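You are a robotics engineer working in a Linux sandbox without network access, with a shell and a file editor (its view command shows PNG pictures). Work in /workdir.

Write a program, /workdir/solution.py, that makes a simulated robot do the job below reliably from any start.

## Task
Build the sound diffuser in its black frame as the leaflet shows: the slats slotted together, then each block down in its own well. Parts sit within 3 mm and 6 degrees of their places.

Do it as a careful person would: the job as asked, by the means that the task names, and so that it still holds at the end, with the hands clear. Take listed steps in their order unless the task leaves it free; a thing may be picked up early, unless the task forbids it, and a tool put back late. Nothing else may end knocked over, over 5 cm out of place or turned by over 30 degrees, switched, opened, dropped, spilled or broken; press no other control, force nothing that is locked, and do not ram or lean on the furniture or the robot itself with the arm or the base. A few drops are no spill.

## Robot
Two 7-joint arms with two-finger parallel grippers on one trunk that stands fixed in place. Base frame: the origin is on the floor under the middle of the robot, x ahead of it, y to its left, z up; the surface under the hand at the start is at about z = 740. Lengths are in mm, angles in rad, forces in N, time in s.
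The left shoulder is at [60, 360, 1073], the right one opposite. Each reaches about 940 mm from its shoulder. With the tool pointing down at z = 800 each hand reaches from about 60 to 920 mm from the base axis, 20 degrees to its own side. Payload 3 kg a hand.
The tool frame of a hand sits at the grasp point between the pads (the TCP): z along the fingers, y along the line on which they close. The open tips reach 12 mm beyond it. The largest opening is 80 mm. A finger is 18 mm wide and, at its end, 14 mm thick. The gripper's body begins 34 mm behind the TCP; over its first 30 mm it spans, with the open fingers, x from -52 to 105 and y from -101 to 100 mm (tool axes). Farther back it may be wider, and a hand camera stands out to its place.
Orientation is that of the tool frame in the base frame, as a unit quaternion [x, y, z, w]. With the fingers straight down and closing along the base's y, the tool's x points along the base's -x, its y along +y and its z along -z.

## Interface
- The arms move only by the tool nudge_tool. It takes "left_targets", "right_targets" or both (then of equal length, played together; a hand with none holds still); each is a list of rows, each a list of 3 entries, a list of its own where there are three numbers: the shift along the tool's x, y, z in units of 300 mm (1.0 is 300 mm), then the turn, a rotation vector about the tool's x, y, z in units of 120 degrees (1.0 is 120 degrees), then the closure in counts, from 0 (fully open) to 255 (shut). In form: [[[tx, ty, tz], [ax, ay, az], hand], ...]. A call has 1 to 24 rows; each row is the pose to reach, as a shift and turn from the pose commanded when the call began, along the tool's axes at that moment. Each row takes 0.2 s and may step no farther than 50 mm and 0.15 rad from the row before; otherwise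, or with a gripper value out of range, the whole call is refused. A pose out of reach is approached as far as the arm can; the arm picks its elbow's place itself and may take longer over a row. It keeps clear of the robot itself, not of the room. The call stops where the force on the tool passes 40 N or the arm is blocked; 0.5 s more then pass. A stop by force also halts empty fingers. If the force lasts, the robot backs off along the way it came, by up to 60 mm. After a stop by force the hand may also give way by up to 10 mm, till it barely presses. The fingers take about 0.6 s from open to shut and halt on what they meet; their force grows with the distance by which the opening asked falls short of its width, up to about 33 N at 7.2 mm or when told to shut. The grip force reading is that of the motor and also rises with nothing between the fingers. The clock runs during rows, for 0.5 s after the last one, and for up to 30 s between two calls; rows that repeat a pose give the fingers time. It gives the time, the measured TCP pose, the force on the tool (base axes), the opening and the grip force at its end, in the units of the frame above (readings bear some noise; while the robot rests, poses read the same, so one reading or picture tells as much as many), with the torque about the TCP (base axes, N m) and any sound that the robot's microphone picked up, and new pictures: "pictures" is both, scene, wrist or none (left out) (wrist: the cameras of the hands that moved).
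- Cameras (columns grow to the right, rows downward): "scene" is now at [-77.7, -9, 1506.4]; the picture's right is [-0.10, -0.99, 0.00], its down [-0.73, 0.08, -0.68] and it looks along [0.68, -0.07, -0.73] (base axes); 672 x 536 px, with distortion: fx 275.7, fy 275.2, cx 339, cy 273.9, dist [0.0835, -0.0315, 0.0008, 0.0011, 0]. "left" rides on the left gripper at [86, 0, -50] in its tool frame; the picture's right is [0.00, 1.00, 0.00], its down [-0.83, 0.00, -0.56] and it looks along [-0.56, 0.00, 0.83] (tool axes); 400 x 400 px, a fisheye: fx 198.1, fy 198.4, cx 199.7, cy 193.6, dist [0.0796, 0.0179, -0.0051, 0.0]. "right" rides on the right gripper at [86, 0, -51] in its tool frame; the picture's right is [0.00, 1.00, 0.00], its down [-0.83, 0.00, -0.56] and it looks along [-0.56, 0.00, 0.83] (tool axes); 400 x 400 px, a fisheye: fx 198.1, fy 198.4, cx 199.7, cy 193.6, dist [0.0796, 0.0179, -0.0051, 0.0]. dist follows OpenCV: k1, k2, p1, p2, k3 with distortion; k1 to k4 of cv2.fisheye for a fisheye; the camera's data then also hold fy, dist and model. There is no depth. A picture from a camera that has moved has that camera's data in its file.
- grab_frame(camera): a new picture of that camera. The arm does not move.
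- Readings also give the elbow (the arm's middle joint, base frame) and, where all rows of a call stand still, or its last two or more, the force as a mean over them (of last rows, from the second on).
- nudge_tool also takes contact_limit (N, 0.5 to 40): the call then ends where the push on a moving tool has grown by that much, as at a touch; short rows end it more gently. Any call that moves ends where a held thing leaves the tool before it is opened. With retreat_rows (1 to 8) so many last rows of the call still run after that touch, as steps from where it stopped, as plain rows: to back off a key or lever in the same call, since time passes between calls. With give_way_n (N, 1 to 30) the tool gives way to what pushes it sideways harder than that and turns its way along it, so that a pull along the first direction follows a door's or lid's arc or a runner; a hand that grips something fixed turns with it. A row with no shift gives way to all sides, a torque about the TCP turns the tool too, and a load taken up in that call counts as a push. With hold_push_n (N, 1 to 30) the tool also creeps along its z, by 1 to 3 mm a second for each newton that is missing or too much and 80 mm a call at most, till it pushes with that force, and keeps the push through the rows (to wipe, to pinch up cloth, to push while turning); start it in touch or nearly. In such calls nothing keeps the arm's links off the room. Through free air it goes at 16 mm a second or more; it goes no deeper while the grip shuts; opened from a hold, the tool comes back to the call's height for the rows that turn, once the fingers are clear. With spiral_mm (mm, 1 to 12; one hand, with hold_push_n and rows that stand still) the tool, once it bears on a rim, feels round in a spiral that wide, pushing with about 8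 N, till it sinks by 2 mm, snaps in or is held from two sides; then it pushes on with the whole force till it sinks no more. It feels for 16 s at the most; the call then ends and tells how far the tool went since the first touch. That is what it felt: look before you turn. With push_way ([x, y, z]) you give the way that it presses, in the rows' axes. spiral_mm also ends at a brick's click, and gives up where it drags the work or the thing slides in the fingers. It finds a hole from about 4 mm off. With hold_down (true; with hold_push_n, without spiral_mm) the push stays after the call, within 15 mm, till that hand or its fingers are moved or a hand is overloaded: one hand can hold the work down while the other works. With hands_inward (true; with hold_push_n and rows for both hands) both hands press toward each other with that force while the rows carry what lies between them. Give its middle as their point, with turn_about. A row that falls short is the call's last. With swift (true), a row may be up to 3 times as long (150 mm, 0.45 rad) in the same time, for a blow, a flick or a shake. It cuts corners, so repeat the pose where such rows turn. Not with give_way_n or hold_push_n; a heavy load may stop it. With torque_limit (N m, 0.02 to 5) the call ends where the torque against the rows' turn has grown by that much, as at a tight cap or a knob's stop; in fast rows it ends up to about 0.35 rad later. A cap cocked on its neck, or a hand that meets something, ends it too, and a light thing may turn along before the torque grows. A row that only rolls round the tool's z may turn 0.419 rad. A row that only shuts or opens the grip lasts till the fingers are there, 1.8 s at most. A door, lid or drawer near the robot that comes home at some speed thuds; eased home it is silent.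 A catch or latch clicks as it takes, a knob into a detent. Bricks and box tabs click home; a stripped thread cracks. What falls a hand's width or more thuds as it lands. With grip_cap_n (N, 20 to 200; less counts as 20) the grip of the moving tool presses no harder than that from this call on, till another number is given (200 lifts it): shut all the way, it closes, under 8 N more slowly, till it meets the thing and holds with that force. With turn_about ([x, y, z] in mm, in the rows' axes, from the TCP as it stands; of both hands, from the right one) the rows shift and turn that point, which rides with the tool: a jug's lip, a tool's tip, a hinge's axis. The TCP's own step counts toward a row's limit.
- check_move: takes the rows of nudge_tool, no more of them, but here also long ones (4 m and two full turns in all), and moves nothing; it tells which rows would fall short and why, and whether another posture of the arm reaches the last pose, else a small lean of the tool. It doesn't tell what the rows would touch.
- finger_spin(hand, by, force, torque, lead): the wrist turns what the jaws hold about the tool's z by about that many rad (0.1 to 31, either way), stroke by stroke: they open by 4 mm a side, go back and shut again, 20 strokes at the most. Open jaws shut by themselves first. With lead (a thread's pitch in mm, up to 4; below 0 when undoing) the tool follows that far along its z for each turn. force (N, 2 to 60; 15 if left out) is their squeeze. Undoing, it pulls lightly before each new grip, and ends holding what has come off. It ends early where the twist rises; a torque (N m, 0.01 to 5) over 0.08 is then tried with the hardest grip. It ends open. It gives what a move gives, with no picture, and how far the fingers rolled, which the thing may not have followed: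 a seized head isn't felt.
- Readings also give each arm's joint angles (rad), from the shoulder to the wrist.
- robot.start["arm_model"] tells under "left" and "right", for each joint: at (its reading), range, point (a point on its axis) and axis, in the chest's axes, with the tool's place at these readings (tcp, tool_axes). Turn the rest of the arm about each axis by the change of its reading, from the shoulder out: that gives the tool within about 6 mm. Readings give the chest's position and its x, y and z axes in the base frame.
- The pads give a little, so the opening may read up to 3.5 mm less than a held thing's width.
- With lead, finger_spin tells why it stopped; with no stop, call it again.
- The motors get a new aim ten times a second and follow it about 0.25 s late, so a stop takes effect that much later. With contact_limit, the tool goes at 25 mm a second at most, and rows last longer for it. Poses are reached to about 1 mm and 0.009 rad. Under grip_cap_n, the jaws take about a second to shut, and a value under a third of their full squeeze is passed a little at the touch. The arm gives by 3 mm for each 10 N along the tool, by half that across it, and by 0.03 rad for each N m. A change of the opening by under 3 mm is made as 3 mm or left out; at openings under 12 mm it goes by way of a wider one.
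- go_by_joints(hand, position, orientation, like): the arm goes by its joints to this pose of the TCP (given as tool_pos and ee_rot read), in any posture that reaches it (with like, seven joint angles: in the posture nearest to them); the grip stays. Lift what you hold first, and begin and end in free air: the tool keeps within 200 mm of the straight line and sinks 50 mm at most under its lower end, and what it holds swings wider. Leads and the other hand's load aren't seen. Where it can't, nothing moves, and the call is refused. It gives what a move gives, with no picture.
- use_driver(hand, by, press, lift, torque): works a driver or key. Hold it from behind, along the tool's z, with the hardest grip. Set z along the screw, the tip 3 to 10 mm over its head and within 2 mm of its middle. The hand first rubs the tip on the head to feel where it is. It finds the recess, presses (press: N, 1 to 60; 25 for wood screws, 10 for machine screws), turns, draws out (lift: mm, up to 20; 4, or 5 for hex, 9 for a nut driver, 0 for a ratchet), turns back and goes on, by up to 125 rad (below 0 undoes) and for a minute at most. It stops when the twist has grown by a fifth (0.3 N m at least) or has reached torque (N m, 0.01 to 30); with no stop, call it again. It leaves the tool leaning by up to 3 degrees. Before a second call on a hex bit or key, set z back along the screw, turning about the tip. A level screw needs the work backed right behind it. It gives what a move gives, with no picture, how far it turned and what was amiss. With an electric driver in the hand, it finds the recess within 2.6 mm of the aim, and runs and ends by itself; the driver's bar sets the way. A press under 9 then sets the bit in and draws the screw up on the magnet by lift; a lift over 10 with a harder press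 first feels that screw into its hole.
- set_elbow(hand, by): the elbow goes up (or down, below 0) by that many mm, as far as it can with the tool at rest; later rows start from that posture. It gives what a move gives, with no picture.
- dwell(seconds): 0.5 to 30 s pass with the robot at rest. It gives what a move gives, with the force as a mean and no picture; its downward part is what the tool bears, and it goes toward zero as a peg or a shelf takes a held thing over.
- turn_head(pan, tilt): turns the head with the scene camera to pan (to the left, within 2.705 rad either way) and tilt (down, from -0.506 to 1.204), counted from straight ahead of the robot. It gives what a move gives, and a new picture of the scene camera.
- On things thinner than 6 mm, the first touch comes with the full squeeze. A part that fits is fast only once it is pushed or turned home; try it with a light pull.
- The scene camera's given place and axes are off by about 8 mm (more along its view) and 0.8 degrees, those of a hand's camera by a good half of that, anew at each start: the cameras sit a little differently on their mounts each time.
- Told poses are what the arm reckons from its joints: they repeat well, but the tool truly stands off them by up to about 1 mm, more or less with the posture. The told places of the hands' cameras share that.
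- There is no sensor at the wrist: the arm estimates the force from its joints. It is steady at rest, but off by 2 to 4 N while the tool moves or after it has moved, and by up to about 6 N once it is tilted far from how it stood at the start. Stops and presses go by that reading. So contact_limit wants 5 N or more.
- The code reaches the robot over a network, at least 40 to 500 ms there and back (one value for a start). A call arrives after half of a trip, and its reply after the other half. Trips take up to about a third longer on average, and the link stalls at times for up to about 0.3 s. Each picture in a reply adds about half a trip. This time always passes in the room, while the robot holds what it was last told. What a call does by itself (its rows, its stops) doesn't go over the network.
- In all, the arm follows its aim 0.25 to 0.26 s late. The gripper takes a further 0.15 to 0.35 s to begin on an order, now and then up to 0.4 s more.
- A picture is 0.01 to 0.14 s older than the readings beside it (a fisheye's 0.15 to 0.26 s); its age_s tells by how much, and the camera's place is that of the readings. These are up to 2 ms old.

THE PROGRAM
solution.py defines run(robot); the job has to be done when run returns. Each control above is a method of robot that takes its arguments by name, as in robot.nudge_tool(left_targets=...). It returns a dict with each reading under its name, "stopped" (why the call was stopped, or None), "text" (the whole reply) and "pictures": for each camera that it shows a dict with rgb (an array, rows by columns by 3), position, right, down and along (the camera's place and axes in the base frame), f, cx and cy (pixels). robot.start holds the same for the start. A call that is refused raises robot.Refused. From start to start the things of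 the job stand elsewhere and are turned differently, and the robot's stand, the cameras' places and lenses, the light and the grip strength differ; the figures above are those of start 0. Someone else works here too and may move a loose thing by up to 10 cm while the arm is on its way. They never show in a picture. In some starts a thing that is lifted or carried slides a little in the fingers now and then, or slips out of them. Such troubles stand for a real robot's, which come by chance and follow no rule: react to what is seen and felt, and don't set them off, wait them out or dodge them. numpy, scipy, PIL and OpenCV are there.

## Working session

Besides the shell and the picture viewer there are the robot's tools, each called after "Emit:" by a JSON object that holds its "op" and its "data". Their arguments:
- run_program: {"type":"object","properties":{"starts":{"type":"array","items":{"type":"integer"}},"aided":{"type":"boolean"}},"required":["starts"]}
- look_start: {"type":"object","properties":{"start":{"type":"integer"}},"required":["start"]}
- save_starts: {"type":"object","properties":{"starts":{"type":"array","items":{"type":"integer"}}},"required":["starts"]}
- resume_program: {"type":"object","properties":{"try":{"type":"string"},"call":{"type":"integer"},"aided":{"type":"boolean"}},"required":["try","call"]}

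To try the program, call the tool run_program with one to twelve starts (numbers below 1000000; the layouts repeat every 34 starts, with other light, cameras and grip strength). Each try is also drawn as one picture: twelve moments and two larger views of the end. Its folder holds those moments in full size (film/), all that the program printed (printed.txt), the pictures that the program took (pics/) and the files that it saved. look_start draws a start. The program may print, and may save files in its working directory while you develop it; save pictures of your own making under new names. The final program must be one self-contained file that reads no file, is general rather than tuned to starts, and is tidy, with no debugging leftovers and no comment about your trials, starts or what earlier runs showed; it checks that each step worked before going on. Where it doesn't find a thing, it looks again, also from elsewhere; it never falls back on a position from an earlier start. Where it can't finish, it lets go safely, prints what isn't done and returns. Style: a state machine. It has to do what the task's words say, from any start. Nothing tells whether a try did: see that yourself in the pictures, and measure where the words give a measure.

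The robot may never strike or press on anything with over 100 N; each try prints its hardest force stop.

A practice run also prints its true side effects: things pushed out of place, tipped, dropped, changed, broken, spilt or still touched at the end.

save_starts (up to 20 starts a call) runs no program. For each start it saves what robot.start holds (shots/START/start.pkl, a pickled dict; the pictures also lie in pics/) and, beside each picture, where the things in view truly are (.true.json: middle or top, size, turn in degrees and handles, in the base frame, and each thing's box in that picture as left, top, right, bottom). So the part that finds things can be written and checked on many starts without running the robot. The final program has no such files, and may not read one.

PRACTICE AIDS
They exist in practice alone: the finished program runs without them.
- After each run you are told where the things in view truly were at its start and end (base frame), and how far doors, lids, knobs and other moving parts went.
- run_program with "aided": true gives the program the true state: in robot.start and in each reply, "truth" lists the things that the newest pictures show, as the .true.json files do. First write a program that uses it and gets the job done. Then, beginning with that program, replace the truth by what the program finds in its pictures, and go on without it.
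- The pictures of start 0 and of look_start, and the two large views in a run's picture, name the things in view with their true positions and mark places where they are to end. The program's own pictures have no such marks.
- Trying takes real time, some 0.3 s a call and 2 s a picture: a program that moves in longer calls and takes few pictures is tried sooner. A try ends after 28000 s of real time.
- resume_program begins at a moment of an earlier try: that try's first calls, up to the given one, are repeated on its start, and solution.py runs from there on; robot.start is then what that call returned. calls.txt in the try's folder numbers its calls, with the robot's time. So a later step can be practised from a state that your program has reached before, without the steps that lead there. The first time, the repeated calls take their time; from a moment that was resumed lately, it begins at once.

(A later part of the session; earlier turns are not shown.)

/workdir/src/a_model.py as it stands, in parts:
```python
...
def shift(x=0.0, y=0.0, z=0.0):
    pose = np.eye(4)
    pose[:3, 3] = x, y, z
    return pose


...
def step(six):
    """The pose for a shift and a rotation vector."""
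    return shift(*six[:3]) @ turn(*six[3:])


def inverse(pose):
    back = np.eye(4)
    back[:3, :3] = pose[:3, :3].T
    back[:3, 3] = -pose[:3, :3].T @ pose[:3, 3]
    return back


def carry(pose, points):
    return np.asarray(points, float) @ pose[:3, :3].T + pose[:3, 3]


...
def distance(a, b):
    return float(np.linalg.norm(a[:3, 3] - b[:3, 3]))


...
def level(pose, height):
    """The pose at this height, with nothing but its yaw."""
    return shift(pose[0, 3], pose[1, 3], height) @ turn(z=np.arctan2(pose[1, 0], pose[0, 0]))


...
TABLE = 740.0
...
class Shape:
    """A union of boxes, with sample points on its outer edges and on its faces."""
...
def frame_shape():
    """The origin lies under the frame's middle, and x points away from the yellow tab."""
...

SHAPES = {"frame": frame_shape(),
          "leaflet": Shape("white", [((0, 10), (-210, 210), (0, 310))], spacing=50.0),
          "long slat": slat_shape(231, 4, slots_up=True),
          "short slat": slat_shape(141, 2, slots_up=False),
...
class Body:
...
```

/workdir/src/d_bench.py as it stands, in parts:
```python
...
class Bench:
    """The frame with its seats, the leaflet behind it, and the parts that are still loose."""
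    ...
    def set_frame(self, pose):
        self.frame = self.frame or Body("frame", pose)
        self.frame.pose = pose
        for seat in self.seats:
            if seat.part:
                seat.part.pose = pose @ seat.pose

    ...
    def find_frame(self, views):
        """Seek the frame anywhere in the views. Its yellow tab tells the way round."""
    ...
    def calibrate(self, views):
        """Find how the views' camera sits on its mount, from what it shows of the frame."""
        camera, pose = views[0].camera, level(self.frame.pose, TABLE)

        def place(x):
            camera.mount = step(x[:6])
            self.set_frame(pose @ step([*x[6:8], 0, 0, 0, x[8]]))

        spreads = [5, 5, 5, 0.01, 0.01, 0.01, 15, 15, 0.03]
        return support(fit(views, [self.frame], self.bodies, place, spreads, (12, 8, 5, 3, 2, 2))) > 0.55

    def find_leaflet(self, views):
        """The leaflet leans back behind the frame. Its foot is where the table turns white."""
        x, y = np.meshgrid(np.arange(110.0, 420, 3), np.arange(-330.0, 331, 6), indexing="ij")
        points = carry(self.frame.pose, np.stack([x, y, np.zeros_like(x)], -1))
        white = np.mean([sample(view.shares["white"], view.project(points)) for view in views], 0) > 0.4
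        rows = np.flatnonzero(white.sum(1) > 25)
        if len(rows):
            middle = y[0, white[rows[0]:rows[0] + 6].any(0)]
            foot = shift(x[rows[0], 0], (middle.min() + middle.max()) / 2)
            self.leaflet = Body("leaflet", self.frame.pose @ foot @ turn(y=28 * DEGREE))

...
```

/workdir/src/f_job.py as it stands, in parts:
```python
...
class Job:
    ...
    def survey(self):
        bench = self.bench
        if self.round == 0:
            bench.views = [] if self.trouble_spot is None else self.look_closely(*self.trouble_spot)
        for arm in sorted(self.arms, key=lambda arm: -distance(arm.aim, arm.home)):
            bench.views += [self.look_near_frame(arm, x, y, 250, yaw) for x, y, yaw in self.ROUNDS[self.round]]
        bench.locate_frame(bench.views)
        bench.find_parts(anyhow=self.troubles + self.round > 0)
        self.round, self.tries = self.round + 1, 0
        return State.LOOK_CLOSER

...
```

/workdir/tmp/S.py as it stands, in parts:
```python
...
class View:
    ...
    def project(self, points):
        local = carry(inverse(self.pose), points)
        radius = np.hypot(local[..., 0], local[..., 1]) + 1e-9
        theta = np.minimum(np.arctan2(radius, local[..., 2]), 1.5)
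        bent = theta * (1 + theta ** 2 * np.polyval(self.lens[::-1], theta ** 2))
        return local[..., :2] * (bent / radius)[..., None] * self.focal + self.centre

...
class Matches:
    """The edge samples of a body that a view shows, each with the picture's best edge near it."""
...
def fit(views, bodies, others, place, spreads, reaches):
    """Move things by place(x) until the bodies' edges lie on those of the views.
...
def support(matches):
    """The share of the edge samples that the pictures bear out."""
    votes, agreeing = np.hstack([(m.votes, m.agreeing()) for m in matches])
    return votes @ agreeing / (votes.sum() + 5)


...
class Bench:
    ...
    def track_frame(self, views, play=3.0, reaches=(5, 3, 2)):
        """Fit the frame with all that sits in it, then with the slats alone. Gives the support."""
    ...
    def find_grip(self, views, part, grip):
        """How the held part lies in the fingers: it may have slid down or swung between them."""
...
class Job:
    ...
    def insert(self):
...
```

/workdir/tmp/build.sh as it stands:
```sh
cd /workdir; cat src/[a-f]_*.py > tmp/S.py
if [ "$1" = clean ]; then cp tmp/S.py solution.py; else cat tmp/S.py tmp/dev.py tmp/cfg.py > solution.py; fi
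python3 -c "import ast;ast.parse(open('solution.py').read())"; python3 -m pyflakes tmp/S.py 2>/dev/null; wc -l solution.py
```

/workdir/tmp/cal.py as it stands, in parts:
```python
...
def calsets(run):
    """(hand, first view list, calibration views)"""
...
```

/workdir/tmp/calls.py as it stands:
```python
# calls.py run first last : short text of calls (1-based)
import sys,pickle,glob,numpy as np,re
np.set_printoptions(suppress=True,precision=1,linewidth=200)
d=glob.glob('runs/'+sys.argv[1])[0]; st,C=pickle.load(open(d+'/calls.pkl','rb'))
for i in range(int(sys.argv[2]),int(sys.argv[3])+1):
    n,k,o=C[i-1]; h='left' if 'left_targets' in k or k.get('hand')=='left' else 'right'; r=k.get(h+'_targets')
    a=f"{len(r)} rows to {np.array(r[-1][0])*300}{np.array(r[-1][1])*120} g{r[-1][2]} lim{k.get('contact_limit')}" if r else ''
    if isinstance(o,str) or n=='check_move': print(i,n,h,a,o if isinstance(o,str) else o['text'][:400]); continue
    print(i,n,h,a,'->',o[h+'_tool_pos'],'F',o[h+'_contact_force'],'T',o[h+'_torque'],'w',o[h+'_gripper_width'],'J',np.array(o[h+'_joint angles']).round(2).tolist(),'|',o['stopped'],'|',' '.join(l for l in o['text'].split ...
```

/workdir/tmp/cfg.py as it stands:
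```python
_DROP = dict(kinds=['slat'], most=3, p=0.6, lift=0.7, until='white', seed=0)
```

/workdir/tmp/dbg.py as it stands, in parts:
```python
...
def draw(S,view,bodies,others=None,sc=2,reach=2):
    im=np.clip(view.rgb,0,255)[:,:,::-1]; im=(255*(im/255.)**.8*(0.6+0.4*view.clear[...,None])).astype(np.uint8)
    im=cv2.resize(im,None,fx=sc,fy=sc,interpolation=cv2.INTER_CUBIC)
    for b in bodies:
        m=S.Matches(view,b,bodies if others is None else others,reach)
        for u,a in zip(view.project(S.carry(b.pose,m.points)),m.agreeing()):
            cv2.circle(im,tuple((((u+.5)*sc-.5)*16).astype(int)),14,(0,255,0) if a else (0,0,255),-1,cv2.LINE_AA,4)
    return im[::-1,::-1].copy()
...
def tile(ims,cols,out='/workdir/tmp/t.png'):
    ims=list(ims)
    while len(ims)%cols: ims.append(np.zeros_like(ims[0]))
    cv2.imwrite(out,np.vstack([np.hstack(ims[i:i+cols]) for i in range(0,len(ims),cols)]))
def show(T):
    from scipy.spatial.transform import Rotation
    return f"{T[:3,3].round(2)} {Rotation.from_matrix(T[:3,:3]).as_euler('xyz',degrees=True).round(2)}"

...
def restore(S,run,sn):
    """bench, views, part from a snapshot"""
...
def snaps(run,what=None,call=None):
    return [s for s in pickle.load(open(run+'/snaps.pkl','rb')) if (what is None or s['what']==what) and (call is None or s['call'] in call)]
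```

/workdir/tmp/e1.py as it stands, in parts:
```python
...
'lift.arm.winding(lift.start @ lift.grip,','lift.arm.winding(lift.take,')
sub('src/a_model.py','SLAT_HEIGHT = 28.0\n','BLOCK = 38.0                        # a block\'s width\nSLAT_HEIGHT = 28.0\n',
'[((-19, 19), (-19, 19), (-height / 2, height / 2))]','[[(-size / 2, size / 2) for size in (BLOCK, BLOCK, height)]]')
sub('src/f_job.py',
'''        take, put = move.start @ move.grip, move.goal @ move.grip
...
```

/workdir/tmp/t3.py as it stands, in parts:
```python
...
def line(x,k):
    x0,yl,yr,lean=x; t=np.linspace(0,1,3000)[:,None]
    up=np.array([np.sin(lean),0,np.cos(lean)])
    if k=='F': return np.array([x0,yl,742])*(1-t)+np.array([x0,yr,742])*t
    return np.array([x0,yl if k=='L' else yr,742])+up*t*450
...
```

View /workdir/tmp/t.png

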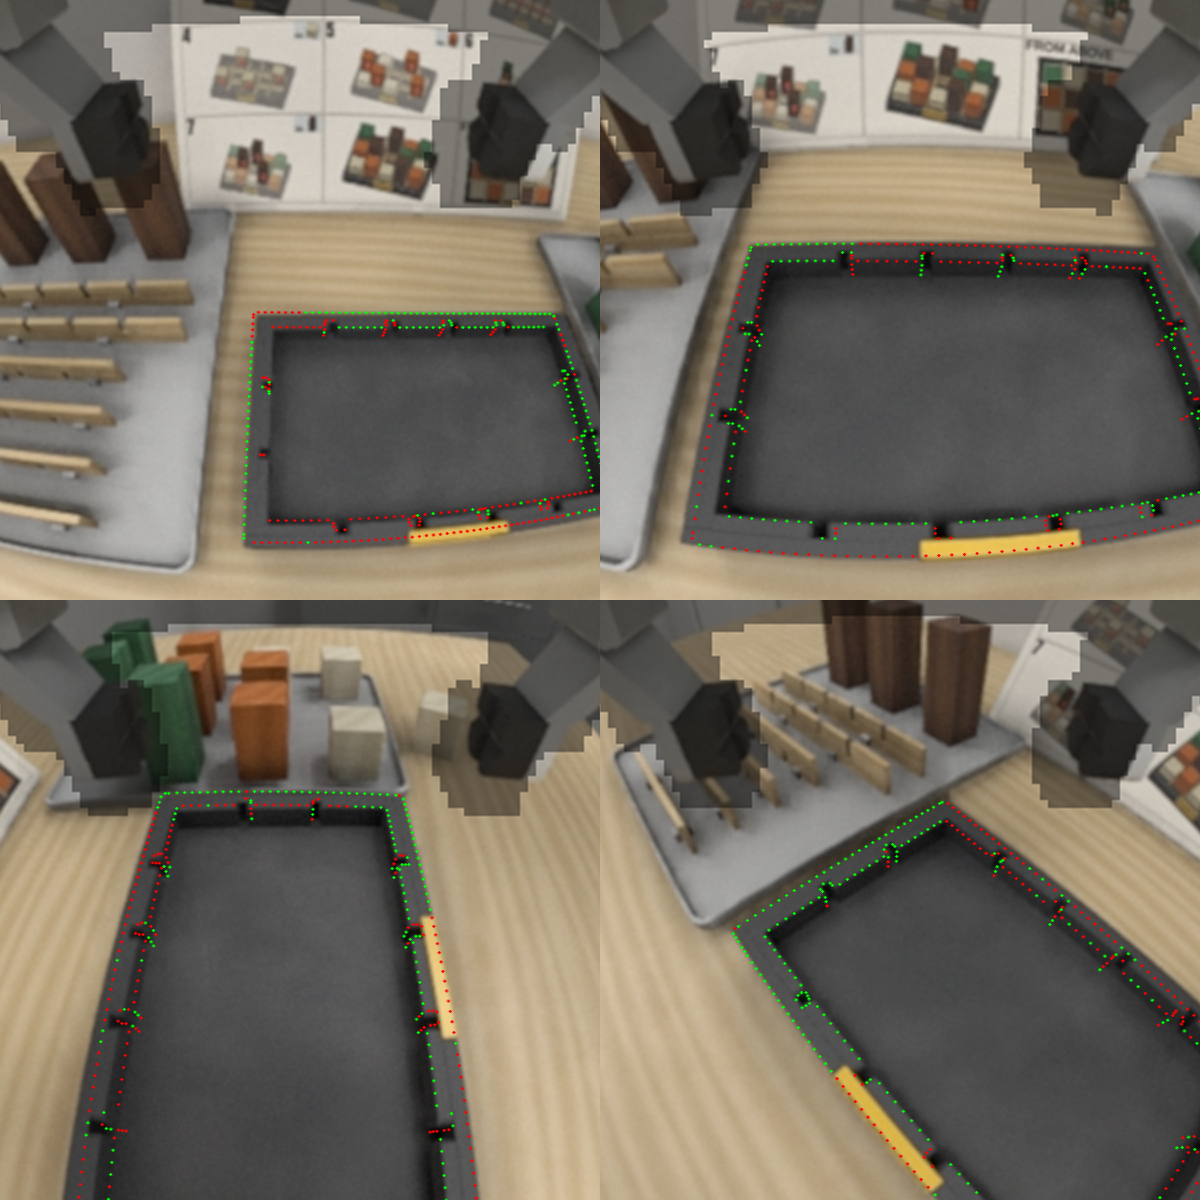

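```bash
cd /workdir && python3 - <<'E'
import sys; sys.path.insert(0,'tmp'); from ed import sub
sub('src/d_bench.py','''        camera, pose = views[0].camera, level(self.frame.pose, TABLE)

        def place(x):
            camera.mount = step(x[:6])
            self.set_frame(pose @ step([*x[6:8], 0, 0, 0, x[8]]))

        spreads = [5, 5, 5, 0.01, 0.01, 0.01, 15, 15, 0.03]
        return support(fit(views, [self.frame], self.bodies, place, spreads, (12, 8, 5, 3, 2, 2))) > 0.55
''','''        camera, roughly, results = views[0].camera, level(self.frame.pose, TABLE), []

        def place(x):
            camera.mount = mount @ step(x[:6])
            self.set_frame(pose @ step([*x[6:8], 0, 0, 0, x[8]]))

        for depth in (0, 8, -8, 16, -16):
            mount, pose = shift(z=depth), roughly
            # The mount's shift comes first. Its small tilt is only free once the right edges are paired.
            for across, along, tilt, reaches in ((0.05, 0.05, 1e-4, (10, 7)), (3, 7, 1e-4, (7, 5, 3)),
                                                 (3, 7, 0.007, (3, 2, 2))):
                spreads = [across, across, along, tilt, tilt, tilt, 15, 15, 0.03]
                found = support(fit(views, [self.frame], self.bodies, place, spreads, reaches))
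                mount, pose = camera.mount, self.frame.pose
            results.append((found, mount, pose))
        found, mount, pose = max(results, key=lambda result: result[0])
        place(np.zeros(9))
        self.results = results
        return found > 0.65
''')
E
sh tmp/build.sh; cat > tmp/cal2.py <<'E'
import sys; sys.path.insert(0,'/workdir/tmp')
from cal import *
rng=np.random.default_rng(int(sys.argv[1]))
for run in sys.argv[2:]:
    f,L,R=calsets(run); b=S.Bench(); b.find_frame([f]); out=run[5:]
    for V in (L,R):
        t=time.time(); ok=b.calibrate(V); m=V[0].camera.mount.copy(); P=b.frame.pose.copy()
        out+=f" | {np.array([r[0] for r in b.results])} {m[:3,3].round(1)} yaw {np.degrees(np.arctan2(P[1,0],P[0,0])):.1f} {time.time()-t:.0f}s"
        told=[v.told for v in V]; res=[]
        for k in range(2):
            new=S.step(rng.normal(size=6)*[4,4,10,.01,.01,.01])
            for v,T in zip(V,told): v.told=T@m@S.inverse(new)
            b.set_frame(P@S.step(rng.normal(size=6)*[7,5,0,0,0,.015])); b.calibrate(V)
            res.append(f"{sum(r[0]>max(r[0] for r in b.results)-.03 for r in b.results)}:{S.distance(V[0].camera.mount,new):.1f}")
        out+=' '+' '.join(res); b.set_frame(P)
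    print(out,flush=True)
E
(python3 tmp/cal2.py 0 runs/013_* runs/012_* > tmp/o1.txt &  python3 tmp/cal2.py 1 runs/011_* runs/010_start27 runs/009_start0 > tmp/o2.txt; wait); cat tmp/o1.txt tmp/o2.txt
```

```text
1747 solution.py
013_start34 | [0.91 0.91 0.91 0.91 0.62] [ 4.4 -1.  -1.9] yaw -0.2 1s 3:0.2 1:3.5 | [0.92 0.92 0.92 0.48 0.6 ] [ 0.  -2.3 -4. ] yaw 0.1 1s 3:0.2 1:0.6
013_start36 | [0.91 0.92 0.92 0.91 0.6 ] [-0.6  0.3  2.7] yaw 0.0 1s 1:0.1 1:0.2 | [0.91 0.91 0.91 0.39 0.91] [ 0.4  2.2 -6.9] yaw 0.2 1s 1:0.2 2:0.7
013_start41 | [0.67 0.89 0.44 0.89 0.47] [ 0.5  5.1 10.1] yaw 0.0 1s 3:0.3 1:4.4 | [0.9  0.9  0.9  0.41 0.48] [-0.7  0.5 -3. ] yaw -0.2 1s 2:0.2 2:13.8
013_start54 | [0.5  0.88 0.55 0.88 0.44] [ 2.9 -1.4 12.1] yaw 0.3 1s 3:0.3 3:0.2 | [0.9  0.91 0.91 0.41 0.58] [ 4.5  0.1 -4.4] yaw 0.0 1s 1:0.1 3:0.2
012_start20 | [0.87 0.87 0.87 0.87 0.59] [ 0.7  0.2 -4.8] yaw 0.0 1s 3:0.5 2:1.3 | [0.57 0.89 0.47 0.89 0.5 ] [-1.7  0.4 11.1] yaw -0.2 1s 2:9.7 2:0.3
012_start3 | [0.9  0.91 0.9  0.9  0.54] [ 0.2 -1.8  1.9] yaw 0.0 1s 5:8.1 3:16.5 | [0.9  0.9  0.9  0.47 0.67] [ 3.8 -0.2 -4.7] yaw 0.2 1s 2:3.4 2:0.4
012_start4 | [0.88 0.88 0.58 0.88 0.56] [-2.4  0.4  7.9] yaw 0.1 1s 2:0.5 1:0.8 | [0.89 0.89 0.56 0.89 0.54] [ 0.7 -0.8  7. ] yaw 0.2 1s 2:0.2 3:0.1
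012_start8 | [0.91 0.91 0.91 0.48 0.64] [ 1.3  1.3 -0.6] yaw 0.1 1s 2:0.5 3:3.5 | [0.91 0.91 0.91 0.31 0.49] [-1.7  4.1 -2. ] yaw 0.0 1s 1:0.1 1:0.2
011_start10 | [0.89 0.89 0.89 0.21 0.89] [ 5.4  1.1 -9.8] yaw -0.2 1s 3:0.2 3:0.4 | [0.9  0.9  0.9  0.44 0.65] [-3.2  0.1 -4.9] yaw 0.1 1s 3:13.6 1:9.2
011_start2 | [0.91 0.92 0.92 0.41 0.53] [ 1.4  3.2 -0.5] yaw 0.2 1s 3:0.2 4:0.2 | [0.9  0.9  0.9  0.46 0.56] [ 1.  -3.9 -5.1] yaw 0.1 1s 3:0.2 3:0.2
011_start3 | [0.9  0.9  0.9  0.9  0.59] [ 0.1 -1.7  1.7] yaw -0.2 1s 3:0.1 1:0.0 | [0.9  0.9  0.9  0.43 0.69] [ 3.7 -0.1 -4.9] yaw 0.1 1s 1:15.0 3:0.3
011_start4 | [0.88 0.88 0.56 0.88 0.54] [-2.3  0.4  8. ] yaw 0.1 1s 4:0.2 2:0.2 | [0.88 0.88 0.54 0.88 0.53] [ 0.5 -0.8  6.8] yaw -0.0 1s 1:0.0 1:0.3
011_start5 | [0.9  0.9  0.9  0.9  0.55] [-0.4 -0.8 -3.1] yaw 0.1 1s 3:9.3 1:0.5 | [0.53 0.88 0.5  0.88 0.55] [-0.5 -2.8 12.8] yaw -0.1 1s 3:0.3 3:7.0
011_start7 | [0.9  0.9  0.9  0.38 0.66] [ 2.9 -0.7 -5.5] yaw 0.1 1s 2:0.8 3:0.1 | [0.67 0.92 0.55 0.92 0.58] [ 1.6 -1.8 11.9] yaw -0.1 1s 2:0.2 2:0.1
010_start27 | [0.91 0.91 0.91 0.91 0.51] [-1.2 -0.2  0.2] yaw -0.1 1s 4:0.2 3:0.1 | [0.9  0.9  0.55 0.48 0.57] [ 1.1 -5.2  1.6] yaw 0.0 1s 3:6.6 1:0.4
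009_start0 | [0.92 0.92 0.61 0.92 0.51] [ 1.9 -0.5  6.4] yaw -0.2 1s 1:0.3 2:0.4 | [0.92 0.92 0.92 0.47 0.7 ] [-1.4 -3.  -2. ] yaw -0.2 1s 3:0.3 2:0.1
```

```bash
cd /workdir && python3 - <<'E'
import sys; sys.path.insert(0,'tmp'); from ed import sub
s=open('src/d_bench.py').read()
a=s.index("        camera, roughly, results = "); b=s.index("    def find_leaflet")
s=s[:a]+'''        camera, roughly, results = views[0].camera, level(self.frame.pose, TABLE), []
        outline = Body("outline", roughly)

        def place(x):
            camera.mount = mount @ step(x[:6])
            outline.pose = pose @ step([*x[6:8], 0, 0, 0, x[8]])
            self.set_frame(outline.pose)

        for depth in (0, 10, -10):
            mount, pose = shift(z=depth), roughly
            # The bare outline comes first, since its edges cannot be mixed up.
            for body, reaches in ((outline, (24, 16, 10, 6, 4)), (self.frame, (3, 2, 2))):
                spreads = [3, 3, 7, 0.007, 0.007, 0.007, 15, 15, 0.03]
                found = support(fit(views, [body], [], place, spreads, reaches))
                mount, pose = camera.mount, self.frame.pose
            results.append((found, mount, pose))
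        found, mount, pose = max(results, key=lambda result: result[0])
        place(np.zeros(9))
        self.results = results
        return found > 0.72

'''+s[b:]
open('src/d_bench.py','w').write(s)
sub('src/a_model.py','''SHAPES = {"frame": frame_shape(),
''','''SHAPES = {"frame": frame_shape(),
          "outline": Shape("black", frame_shape().hull.transpose(0, 2, 1), spacing=5.0),
''')
E
sh tmp/build.sh; sed -i 's/range(2):/range(5):/' tmp/cal2.py
(python3 tmp/cal2.py 0 runs/013_* runs/012_* > tmp/o1.txt &  python3 tmp/cal2.py 1 runs/011_* runs/010_start27 runs/009_start0 > tmp/o2.txt; wait); cat tmp/o1.txt tmp/o2.txt | sed 's/yaw//g'
```

```text
1749 solution.py
013_start34 | [0.91 0.91 0.91] [ 4.2 -1.1 -1.9]  -0.2 0s 1:0.0 3:0.0 3:0.0 1:0.1 3:0.0 | [0.92 0.92 0.92] [ 0.  -2.3 -4. ]  0.2 0s 1:19.6 2:0.1 2:0.2 3:0.0 2:0.1
013_start36 | [0.91 0.91 0.91] [-0.6  0.1  2.7]  -0.0 0s 3:0.0 2:0.1 3:0.0 3:0.0 1:0.0 | [0.91 0.91 0.91] [ 0.2  2.1 -6.9]  0.3 0s 3:0.1 3:0.1 3:0.1 3:0.1 3:0.0
013_start41 | [0.65 0.89 0.42] [ 0.5  5.  10.1]  0.0 0s 2:0.3 3:0.3 3:16.6 2:0.1 3:0.0 | [0.9 0.9 0.9] [-0.7  0.3 -3. ]  -0.1 0s 2:0.1 3:0.1 2:0.0 1:8.9 3:0.1
013_start54 | [0.56 0.88 0.57] [ 2.9 -1.4 12.1]  0.4 0s 3:10.1 2:0.0 3:0.1 1:0.1 3:0.2 | [0.91 0.91 0.91] [ 4.5  0.1 -4.3]  0.0 0s 2:0.1 3:0.1 2:0.0 2:0.0 1:0.1
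012_start20 | [0.88 0.88 0.88] [ 0.5  0.4 -4.8]  0.2 0s 2:0.1 2:0.4 3:0.2 3:0.1 1:0.4 | [0.38 0.89 0.46] [-1.7  0.4 11.1]  -0.2 0s 2:0.1 3:0.1 1:0.0 3:0.1 3:0.1
012_start3 | [0.9 0.9 0.9] [ 0.2 -1.8  1.9]  0.0 0s 3:0.0 3:0.1 3:0.1 1:0.1 2:0.0 | [0.9 0.9 0.9] [ 3.8 -0.3 -4.7]  0.2 0s 2:18.5 3:0.0 1:0.0 3:0.1 3:0.1
012_start4 | [0.88 0.88 0.51] [-2.5  0.4  7.9]  0.1 0s 1:0.1 3:0.0 2:0.0 1:0.0 2:0.1 | [0.89 0.89 0.44] [ 0.7 -0.8  7. ]  0.2 0s 3:0.0 2:0.0 2:0.0 2:0.1 3:0.0
012_start8 | [0.91 0.91 0.91] [ 1.2  1.3 -0.6]  0.1 0s 2:0.1 1:0.1 2:0.0 2:0.1 3:0.1 | [0.9 0.9 0.9] [-1.7  3.9 -2.1]  0.2 0s 2:0.0 3:0.0 3:0.1 3:0.0 3:0.1
011_start10 | [0.89 0.89 0.89] [ 5.3  1.  -9.8]  -0.2 0s 2:0.0 3:0.1 2:9.1 3:0.0 1:0.2 | [0.9 0.9 0.9] [-3.2  0.  -4.9]  0.1 0s 3:0.0 2:0.0 2:0.0 3:0.1 3:0.1
011_start2 | [0.92 0.92 0.92] [ 1.5  3.2 -0.5]  0.2 0s 3:0.1 3:0.0 3:0.0 3:0.0 3:0.0 | [0.89 0.89 0.89] [ 0.9 -4.  -5.1]  0.2 0s 3:0.1 3:0.1 3:0.1 3:0.1 2:0.0
011_start3 | [0.9 0.9 0.9] [ 0.2 -1.8  1.7]  -0.2 0s 2:0.1 2:0.0 3:0.1 3:0.1 3:0.0 | [0.91 0.9  0.91] [ 3.8 -0.1 -4.9]  0.0 0s 2:0.1 3:0.0 3:0.0 3:0.1 1:0.1
011_start4 | [0.88 0.88 0.48] [-2.3  0.4  8. ]  0.0 0s 2:0.0 3:0.0 2:0.1 3:0.0 3:0.1 | [0.88 0.88 0.51] [ 0.5 -0.8  6.8]  -0.0 0s 2:0.0 3:0.0 2:0.0 1:0.0 2:0.1
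011_start5 | [0.9 0.9 0.9] [-0.4 -0.8 -3.1]  0.1 0s 1:17.7 2:0.1 3:0.1 2:0.5 3:0.5 | [0.88 0.88 0.59] [-0.6 -3.  12.8]  -0.1 0s 3:0.1 2:0.0 3:0.0 2:0.0 3:0.0
011_start7 | [0.9 0.9 0.9] [ 3.1 -0.8 -5.5]  0.0 0s 1:0.0 3:0.0 3:0.5 3:0.1 2:0.1 | [0.92 0.92 0.49] [ 1.6 -1.7 11.9]  -0.2 0s 1:0.0 3:0.0 3:0.1 3:0.1 3:0.0
010_start27 | [0.91 0.91 0.91] [-1.2 -0.3  0.2]  -0.1 0s 2:0.1 3:0.2 2:0.1 3:0.0 2:6.4 | [0.9 0.9 0.9] [ 0.9 -5.2  1.6]  0.1 0s 3:0.1 3:20.1 2:0.1 3:0.1 2:0.1
009_start0 | [0.92 0.92 0.92] [ 1.8 -0.4  6.4]  -0.2 0s 1:0.0 2:0.0 2:0.0 3:0.0 2:17.3 | [0.92 0.92 0.92] [-1.6 -3.1 -2. ]  -0.1 0s 3:0.0 3:0.1 3:0.1 3:0.0 3:0.0
```

```bash
cd /workdir && cat > tmp/cal3.py <<'E'
import sys; sys.path.insert(0,'/workdir/tmp')
from cal import *
f,L,R=calsets('runs/013_start54'); b=S.Bench(); b.find_frame([f]); V=L
pose=b.frame.pose.copy(); o=S.Body('outline',pose); cam=V[0].camera
ims=[]
for v in V:
    m=S.Matches(v,o,[],24); im=cv2.resize(np.clip(v.rgb,0,255).astype(np.uint8)[:,:,::-1],None,fx=2,fy=2)
    for u,t,w,c in zip(v.project(S.carry(o.pose,m.points)),m.targets,m.weights,m.crease):
        cv2.line(im,tuple((u*2).astype(int)),tuple((t*2).astype(int)),(255,0,0) if c else (0,0,255) ,1); cv2.circle(im,tuple((t*2).astype(int)),2,(0,int(255*min(w,1)),0),-1)
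    ims.append(im[::-1,::-1][100:700,100:700])
tile(ims,2)
def place(x):
    cam.mount=S.step(x[:6]); o.pose=pose@S.step([*x[6:8],0,0,0,x[8]])
R=(24,16,10,6,4)
for i in range(1,6):
    s=S.support(S.fit(V,[o],[],place,[3, 3, 7, 0.007, 0.007, 0.007, 15, 15, 0.03],R[:i])); print(round(s,2),show(cam.mount),show(o.pose))
E
rm -f tmp/t.png; python3 tmp/cal3.py
```

```text
0.3 [  0.47 -11.66   6.67] [-1.68  0.24 -1.76] [707.79 -94.49 740.  ] [0.   0.   1.87]
0.32 [ -3.05 -10.46   7.93] [-1.45  1.04 -1.2 ] [707.38 -95.11 740.  ] [0.   0.   1.73]
0.37 [ -3.25 -10.15   7.99] [-1.43  0.91 -0.78] [706.96 -95.57 740.  ] [0.  0.  1.2]
0.49 [ -0.93 -10.28   7.44] [-1.5   0.54 -1.2 ] [707.85 -95.95 740.  ] [0.   0.   1.46]
0.5 [ 0.38 -9.5   7.36] [-1.32  0.25 -1.08] [708.06 -96.29 740.  ] [0.   0.   1.16]
```

View /workdir/tmp/t.png

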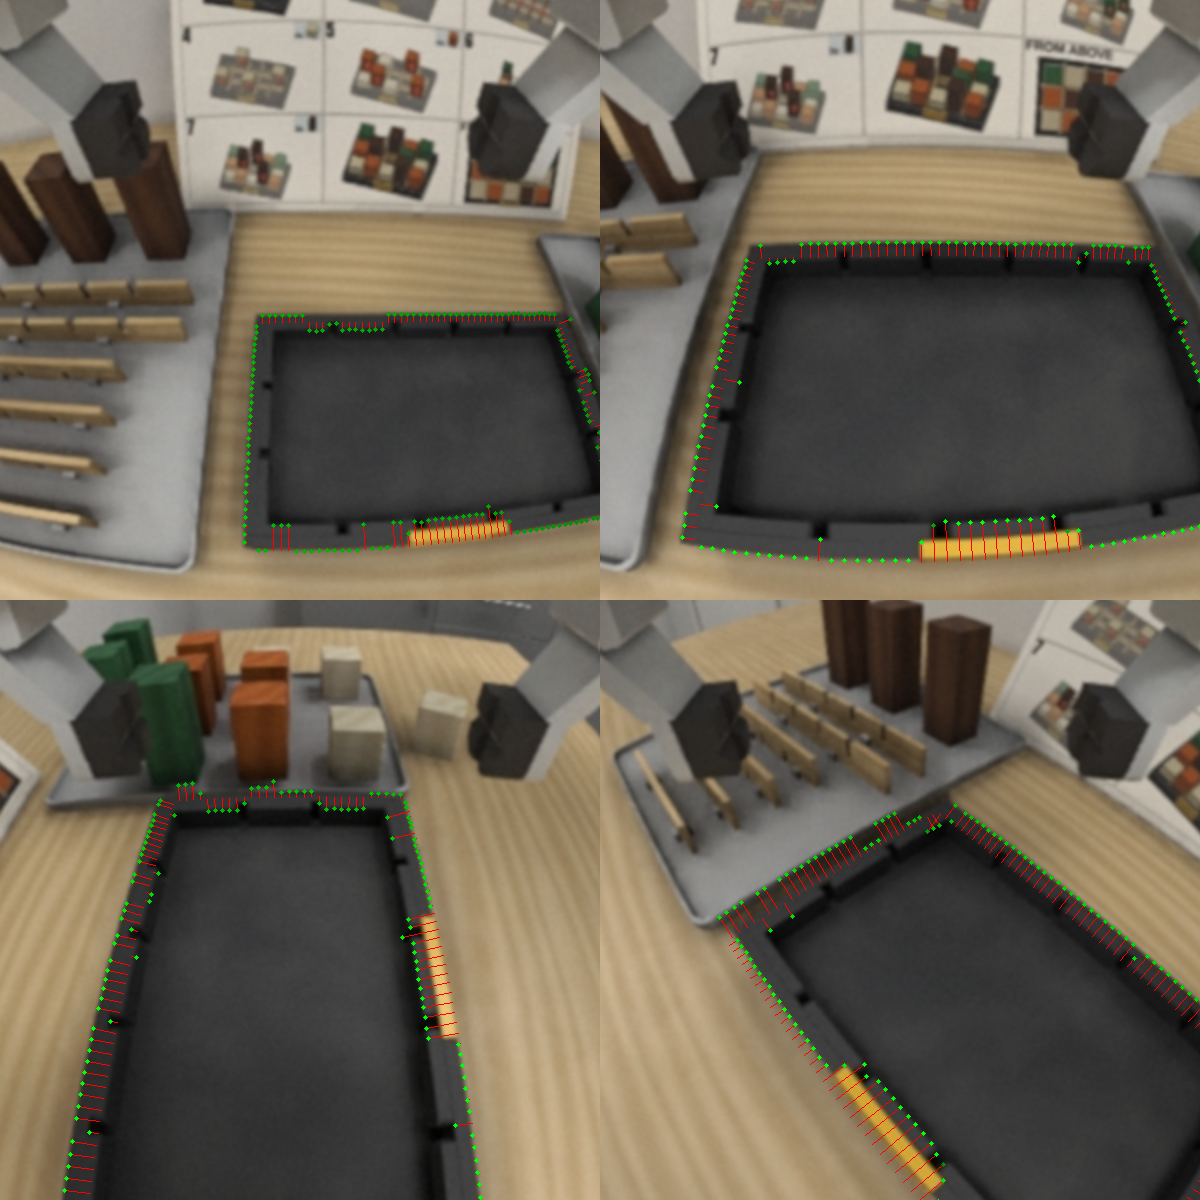

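```bash
cd /workdir && python3 - <<'E'
import sys; sys.path.insert(0,'tmp'); from ed import sub
sub('src/d_bench.py','''            # The bare outline comes first, since its edges cannot be mixed up.
            for body, reaches in ((outline, (24, 16, 10, 6, 4)), (self.frame, (3, 2, 2))):
                spreads = [3, 3, 7, 0.007, 0.007, 0.007, 15, 15, 0.03]
''','''            # The bare outline comes first, as its edges cannot be mixed up, and the small tilt last.
            for body, across, tilt, reaches in ((outline, 0.3, 1e-4, (24, 16, 10)), (outline, 1, 5e-4, (8, 5, 4)),
                                                (self.frame, 3, 0.007, (3, 3, 2, 2))):
                spreads = [across, across, 7, tilt, tilt, tilt, 15, 15, 0.03]
''')
E
sh tmp/build.sh; sed -i 's/range(5):/range(8):/' tmp/cal2.py
(python3 tmp/cal2.py 0 runs/013_* runs/012_* > tmp/o1.txt &  python3 tmp/cal2.py 1 runs/011_* runs/010_start27 runs/009_start0 > tmp/o2.txt; wait); cat tmp/o1.txt tmp/o2.txt | grep -oE ' [0-9]:[0-9.]+' | awk -F: '{n++; c[$1]++; if ($2>1) print "fail",$0} END{print n; for(k in c) print k,c[k]}'; cat tmp/o1.txt tmp/o2.txt | grep -oE '\| \[[0-9. ]+\]' | tr '\n' ' '
```

```text
1750 solution.py
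fail  1:16.2
fail  2:15.9
fail  3:21.0
fail  3:23.4
fail  1:1.2
fail  1:15.7
fail  1:14.9
fail  3:14.4
fail  2:17.3
fail  2:9.3
fail  3:18.5
fail  3:15.6
fail  1:1.1
fail  3:20.1
fail  1:16.5
fail  1:16.5
fail  3:15.8
fail  2:8.8
fail  2:1.5
fail  3:18.5
fail  2:17.2
fail  1:8.9
256
 1 40
 2 76
 3 140
| [0.91 0.91 0.91] | [0.92 0.92 0.92] | [0.92 0.92 0.92] | [0.91 0.91 0.91] | [0.89 0.89 0.52] | [0.9 0.9 0.9] | [0.88 0.88 0.55] | [0.91 0.91 0.9 ] | [0.87 0.87 0.87] | [0.89 0.89 0.5 ] | [0.91 0.9  0.91] | [0.9 0.9 0.9] | [0.88 0.88 0.56] | [0.89 0.89 0.61] | [0.92 0.92 0.92] | [0.91 0.91 0.91] | [0.89 0.89 0.89] | [0.9 0.9 0.9] | [0.91 0.91 0.91] | [0.9 0.9 0.9] | [0.9 0.9 0.9] | [0.9  0.91 0.91] | [0.88 0.88 0.53] | [0.88 0.88 0.59] | [0.9 0.9 0.9] | [0.88 0.88 0.56] | [0.9 0.9 0.9] | [0.92 0.92 0.56] | [0.91 0.91 0.91] | [0.9  0.68 0.68] | [0.92 0.92 0.92] | [0.92 0.92 0.92] 
```

```bash
cd /workdir && python3 - <<'E'
import sys; sys.path.insert(0,'tmp'); from ed import sub
sub('src/d_bench.py','''        for depth in (0, 10, -10):
            mount, pose = shift(z=depth), roughly
''','''        for offset in itertools.product((0, 5, -5), (0, 5, -5), (0, 10, -10, 20, -20)):
            mount, pose = shift(*offset), roughly
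''','''            results.append((found, mount, pose))
''','''            results.append((found, mount, pose))
            if found > 0.84:
                break
''')
E
sh tmp/build.sh; sed -i 's/res.append(f"{sum(r\[0\]>max(r\[0\] for r in b.results)-.03 for r in b.results)}/res.append(f"{len(b.results)}/' tmp/cal2.py
(python3 tmp/cal2.py 0 runs/013_* runs/012_* > tmp/o1.txt &  python3 tmp/cal2.py 1 runs/011_* runs/010_start27 runs/009_start0 > tmp/o2.txt; wait); cat tmp/o1.txt tmp/o2.txt | grep -oE ' [0-9]+:[0-9.]+' | awk -F: '{n++; c[$1]++; if ($2>1) print "fail",$0} END{print n; for(k in c) printf "%s:%s ", k,c[k]}'
```

```text
1752 solution.py
fail  2:1.2
fail  45:7.8
fail  1:1.5
256
 32:1  14:1  34:1  1:196  2:29  45:2  36:1  3:3  19:1  4:16  9:3  12:1  21:1 
```

```bash
cd /workdir && python3 - <<'E'
import sys; sys.path.insert(0,'tmp'); from ed import sub
sub('src/d_bench.py','        self.results = results\n','')
sub('src/f_job.py','anyhow=self.troubles + self.round > 0','anyhow=self.moves + self.round > 0')
E
sh tmp/build.sh; awk '/^#111 /,/^#156 /' runs/013_start36/log.txt | grep -v '^#' | cut -c1-170 | head -40; awk '/^#71 /,/^#91 /' runs/013_start36/log.txt | grep -v '^#' | cut -c1-170
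```

```text
1751 solution.py
== left long slat, row 2 from [712.  136.8 786.6][ 0.2 10.7 89. ] to [638.2  10.9 772.4][ 0.2  0.1 89.9] grip [ 0.   0.  10.4][  0.  10. 180.] cost 1.5 open 25 slant 0
   examine long slat 0.76 moved [0.5 0.2 0.3][ 0.  -0.  -0.2]
   touch 8 free short of end [-0.1  0.4  0.1] F [-1.2, -0.7, 2.1] T [-0.11, -0.13, 0.14]
   width 4.6
   grip 0.81 part moved in tool [ 0.   1.4 -1.2][ 0.  -0.1 -0. ]
   frame 0.89 [660.7  10.4 740.1][ 0.   0.1 -0. ]
   touch 8 free short of end [-0.2 -0.1 -0.2] F [-0.6, -0.7, 0.5] T [-0.18, -0.14, 0.21]
   grip 0.84 part moved in tool [ 0.5 -0.1 -0.2][0.  0.3 0. ]
   frame 0.85 [661.1  10.5 740.2][-0.   0.1 -0. ]
   touch 14 free short of end [-0.2  0.4  0.2] F [0.1, -0.5, 2.7] T [0.19, 0.02, 0.1]
   touch 22 free short of end [ 0.4 -0.5  9. ] F [-6.4, 5.8, 19.4] T [-0.1, 0.2, 0.03]
   end at [ 0.3  0.6 10.6][ 0.1  0.1 -0.1] tries 1
   grip 0.82 part moved in tool [-0.4 -0.1 -0.5][0.  4.4 0.2]
   frame 0.84 [661.1  10.4 740. ][-0.   0.1 -0. ]
   touch 14 free short of end [-0.1  0.6  0.7] F [0.9, -0.6, 2.3] T [0.17, 0.12, 0.11]
   touch 22 free short of end [ 0.5 -0.1  9.5] F [-5.3, 3.8, 18.5] T [0.01, 0.16, 0.1]
   end at [ 0.4 -0.3 10.6][-0.1  0.2  0.1] tries 2
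   grip 0.78 part moved in tool [-0.1 -0.1 -0.3][0.1 4.6 0.1]
   frame 0.82 [661.1  10.4 740. ][-0.  0. -0.]
   touch 14 free short of end [0.3 0.2 0.1] F [0.1, -0.8, 1.3] T [0.16, 0.23, 0.17]
   touch 22 free short of end [ 0.8 -0.4  9.5] F [-4.7, 0.9, 18.9] T [0.14, 0.24, 0.14]
   end at [ 1.6  0.4 10.2][-0.   0.2 -0.1] tries 3
   grip 0.72 part moved in tool [ 0.7  0.1 -0.1][-0.   4.4 -0.1]
   frame 0.82 [661.1  10.2 740. ][-0. -0. -0.]
   touch 14 free short of end [ 0.1  0.4 -0. ] F [-0.6, 0.5, 1.2] T [-0.07, -0.06, 0.23]
   touch 22 STOP short of end [ 0.6  0.1 10. ] F [-0.1, 0.1, 2.3] T [-0.18, -0.07, 0.13]
   end at [-0.9 -0.9 18.9][-0.3  0.1  0.2] tries 4
   grip 0.65 part moved in tool [ 4.6  0.1 -0.8][0.  3.9 0.1]
   frame 0.84 [661.1  10.1 739.8][-0. -0. -0.]
   touch 14 free short of end [0.4 0.6 0.4] F [-1.8, 0.3, 3.5] T [0.17, -0.1, 0.14]
   touch 22 free short of end [ 0.9 -0.1 10.2] F [-3.9, 3.0, 20.9] T [-0.02, 0.13, 0.19]
   end at [-0.7  0.4  9. ][ 0.1 -0.1  0.1] tries 5
   grip 0.57 part moved in tool [-5.8  0.3  2.9][-0.   4.6 -0. ]
   frame 0.82 [661.4  10.1 739.8][ 0. -0. -0.]
   touch 14 free short of end [0.3 0.5 0.3] F [-0.8, 0.0, 3.4] T [0.33, 0.0, 0.18]
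   touch 22 free short of end [ 0.4 -0.1  8.7] F [-5.6, 1.5, 19.8] T [0.28, 0.14, 0.09]
   end at [ 1.  -0.7 10.7][-0.1  0.2  0.1] tries 6
   grip 0.51 part moved in tool [ 4.6 -0.2 -2.9][0.  3.4 0.1]
   frame 0.81 [661.2  10.5 739.9][-0. -0. -0.]
   touch 14 free short of end [0.2 0.2 0.6] F [0.3, -0.4, 2.4] T [0.2, 0.19, 0.02]
== left long slat, row 1 from [771.  305.7 757.2][-0.1 -0.  89.9] to [682.2  10.6 772.4][ 0.  -0.  90.1] grip [0. 0. 9.][  0.  -0. 180.] cost 0.5 open 25 slant 0
   examine long slat 0.93 moved [-0.4 -0.1 -0.6][-0. -0. -0.]
   touch 8 free short of end [-0.1 -0.3 -0.4] F [-0.2, -0.1, 0.9] T [-0.12, -0.08, 0.1]
   width 4.6
   grip 0.84 part moved in tool [ 1.9  1.3 -1.5][ 0.1 -0.   0.1]
   frame 0.85 [660.9  11.  740.1][ 0.   0.  -0.1]
   touch 8 free short of end [-0.1  0.4 -0.1] F [-0.2, -0.3, 1.3] T [-0.12, -0.09, 0.27]
   grip 0.83 part moved in tool [-0.2  0.1  0. ][ 0.   0.5 -0. ]
   frame 0.74 [661.3  10.2 740.1][-0.   0.  -0.1]
   touch 14 free short of end [-0.   0.1  1.3] F [0.4, 0.7, 2.9] T [-0.47, 0.09, 0.09]
   touch 22 free short of end [ 0.5 -0.1 10.2] F [-7.2, 4.4, 19.5] T [-0.25, 0.19, 0.05]
   end at [-0.1  0.4 10.6][-0.  -0.1  0.2] tries 1
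   grip 0.8 part moved in tool [-0.8 -0.2  0.6][ 0.  -2.4  0. ]
   frame 0.75 [661.1  10.2 740.3][-0.   0.1 -0.2]
   touch 14 free short of end [0.  0.4 0.4] F [-0.4, 0.8, 1.7] T [-0.03, 0.01, 0.07]
   touch 22 free short of end [0.4 0.1 2.9] F [-2.8, -0.4, 5.8] T [0.26, 0.05, 0.22]
   end at [ 0.2 -0.4 -0.1][ 0.1 -0.4  0. ] tries 1
```

```bash
cd /workdir && cat tmp/t6.py; awk '/^#111 /,/^#156 /' runs/013_start36/log.txt | grep '^#' | tr '\n' ' '; python3 tmp/calls.py 013_start36 120 127 | cut -c1-220
```

```text
import sys; sys.path.insert(0,'/workdir/tmp')
from dbg import *
import S
run=sys.argv[1]; ims=[]
for a in sys.argv[2:]:
    what,call=a.split(':'); sn=[s for s in snaps(run,what) if s["call"]>=int(call)][0]; b,V,part=restore(S,run,sn)
    if what=='frame': r=b.track_frame(V); bodies=[b.frame]+[p for p in b.seated if p.is_slat]
    if what=='examine': r=b.examine(V,part,*sn['extra']); bodies=[part]
    if what=='grip': b.find_grip(V,part,sn['extra']); r=0; bodies=[part]
    print(a,r); ims+=[draw(S,V[0],bodies,b.bodies),cv2.resize(classes(V[0]),None,fx=2,fy=2)]
tile([cv2.resize(i,(700,700),interpolation=cv2.INTER_AREA) for i in ims],2)
#111 t374 LOOK_CLOSER #111 t374 PLAN #112 t374 APPROACH #113 t375 GRASP #116 t382 CARRY #118 t385 ALIGN #121 t392 INSERT #125 t399 ALIGN #126 t400 INSERT #130 t407 ALIGN #131 t409 INSERT #135 t416 ALIGN #136 t417 INSERT #140 t425 ALIGN #141 t426 INSERT #145 t433 ALIGN #146 t434 INSERT #150 t442 ALIGN #151 t443 INSERT #155 t450 ALIGN #156 t452 INSERT 120 nudge_tool left 3 rows to [-16.    0.1  89.9][0. 0. 0.] g255 lim8 -> [636.8, 10.5, 802.1] F [-0.6, -0.7, 0.5] T [-0.18, -0.14, 0.21] w 4.6 J [0.13, 0.89, 0.54, 1.56, -0.69, 1.0, -0.61] | None | left joints allow a tu
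121 nudge_tool left 4 rows to [0. 0. 0.][0. 0. 0.] g255 limNone -> [636.8, 10.6, 802.1] F [-0.5, -0.7, 0.5] T [-0.21, -0.14, 0.21] w 4.6 J [0.13, 0.89, 0.54, 1.56, -0.69, 1.0, -0.61] | None | left joints allow a turn abo
122 nudge_tool left 1 rows to [-0.3  0.4 -3.9][-0.1 -3.3 -0.1] g255 limNone -> [637.4, 9.5, 806.5] F [-0.8, -0.6, 0.7] T [-0.14, -0.16, 0.04] w 4.6 J [0.08, 0.88, 0.58, 1.59, -0.69, 0.95, -0.61] | None | left joints allo
123 nudge_tool left 15 rows to [-1.4 -0.  16.9][-0.  3.  0.] g255 lim14 -> [637.1, 10.7, 789.3] F [0.1, -0.5, 2.7] T [0.19, 0.02, 0.1] w 4.6 J [0.13, 0.92, 0.55, 1.55, -0.71, 0.99, -0.6] | None | left joints allow a turn
124 nudge_tool left 4 rows to [-1.9 -0.  10.8][0. 0. 0.] g255 lim22 -> [637.7, 9.8, 787.1] F [-6.4, 5.8, 19.4] T [-0.1, 0.2, 0.03] w 4.8 J [0.13, 0.92, 0.55, 1.54, -0.71, 0.98, -0.6] | None | left joints allow a turn abo
125 nudge_tool left 2 rows to [  2.4   0.  -13.8][ 0. -0.  0.] g255 limNone -> [636.7, 10.6, 791.7] F [0.1, -0.4, -0.4] T [-0.07, -0.14, -0.02] w 4.6 J [0.13, 0.91, 0.55, 1.55, -0.71, 0.98, -0.6] | None | left joints all
126 nudge_tool left 4 rows to [ 1.7  0.  -9.9][-0.  0. -0.] g255 limNone -> [637.6, 10.5, 802.4] F [0.3, -0.1, 0.1] T [-0.14, -0.05, 0.14] w 4.6 J [0.12, 0.89, 0.56, 1.56, -0.7, 1.0, -0.6] | None | left joints allow a tu
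127 nudge_tool left 2 rows to [ 0.3  0.2 -3.3][ 0.  -7.4 -0.2] g255 limNone -> [637.1, 10.1, 805.5] F [0.0, -0.3, 0.0] T [-0.15, -0.05, -0.01] w 4.6 J [0.04, 0.87, 0.6, 1.64, -0.66, 0.87, -0.63] | None | left joints allo
```

```bash
cd /workdir && cat > tmp/t12.py <<'E'
# grip + frame overlay of align pictures: t12.py run call...
import sys; sys.path.insert(0,'/workdir/tmp')
from dbg import *
import S
ims=[]
for a in sys.argv[1:]:
    run,call=a.split(':'); run=glob.glob('runs/'+run)[0]
    sn=[s for s in snaps(run,'grip') if s["call"]>=int(call)][0]; b,V,part=restore(S,run,sn)
    g=b.find_grip(V,part,sn['extra']); f=b.track_frame(V); print(a,sn['call'],round(f,2),show(b.frame.pose),show(part.pose),show(V[0].pose))
    ims.append(draw(S,V[0],[part,b.frame]+[p for p in b.seated if p.is_slat],b.bodies,sc=3)[200:1200,200:1000])
tile(ims,2)
E
rm -f tmp/t.png; python3 tmp/t12.py 013_start36:121 013_start36:126
```

```text
013_start36:121 121 0.85 [661.06  10.54 740.16] [-0.04  0.07 -0.01] [638.06  10.88 793.2 ] [ 0.25 -0.12 89.78] [637.57  86.18 864.4 ] [154.92   0.4   -0.27]
013_start36:126 126 0.84 [661.12  10.44 739.99] [-0.01  0.08 -0.03] [638.79  10.92 794.  ] [ 0.21 -4.29 89.72] [638.17  86.17 864.1 ] [154.72   0.32  -0.27]
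```

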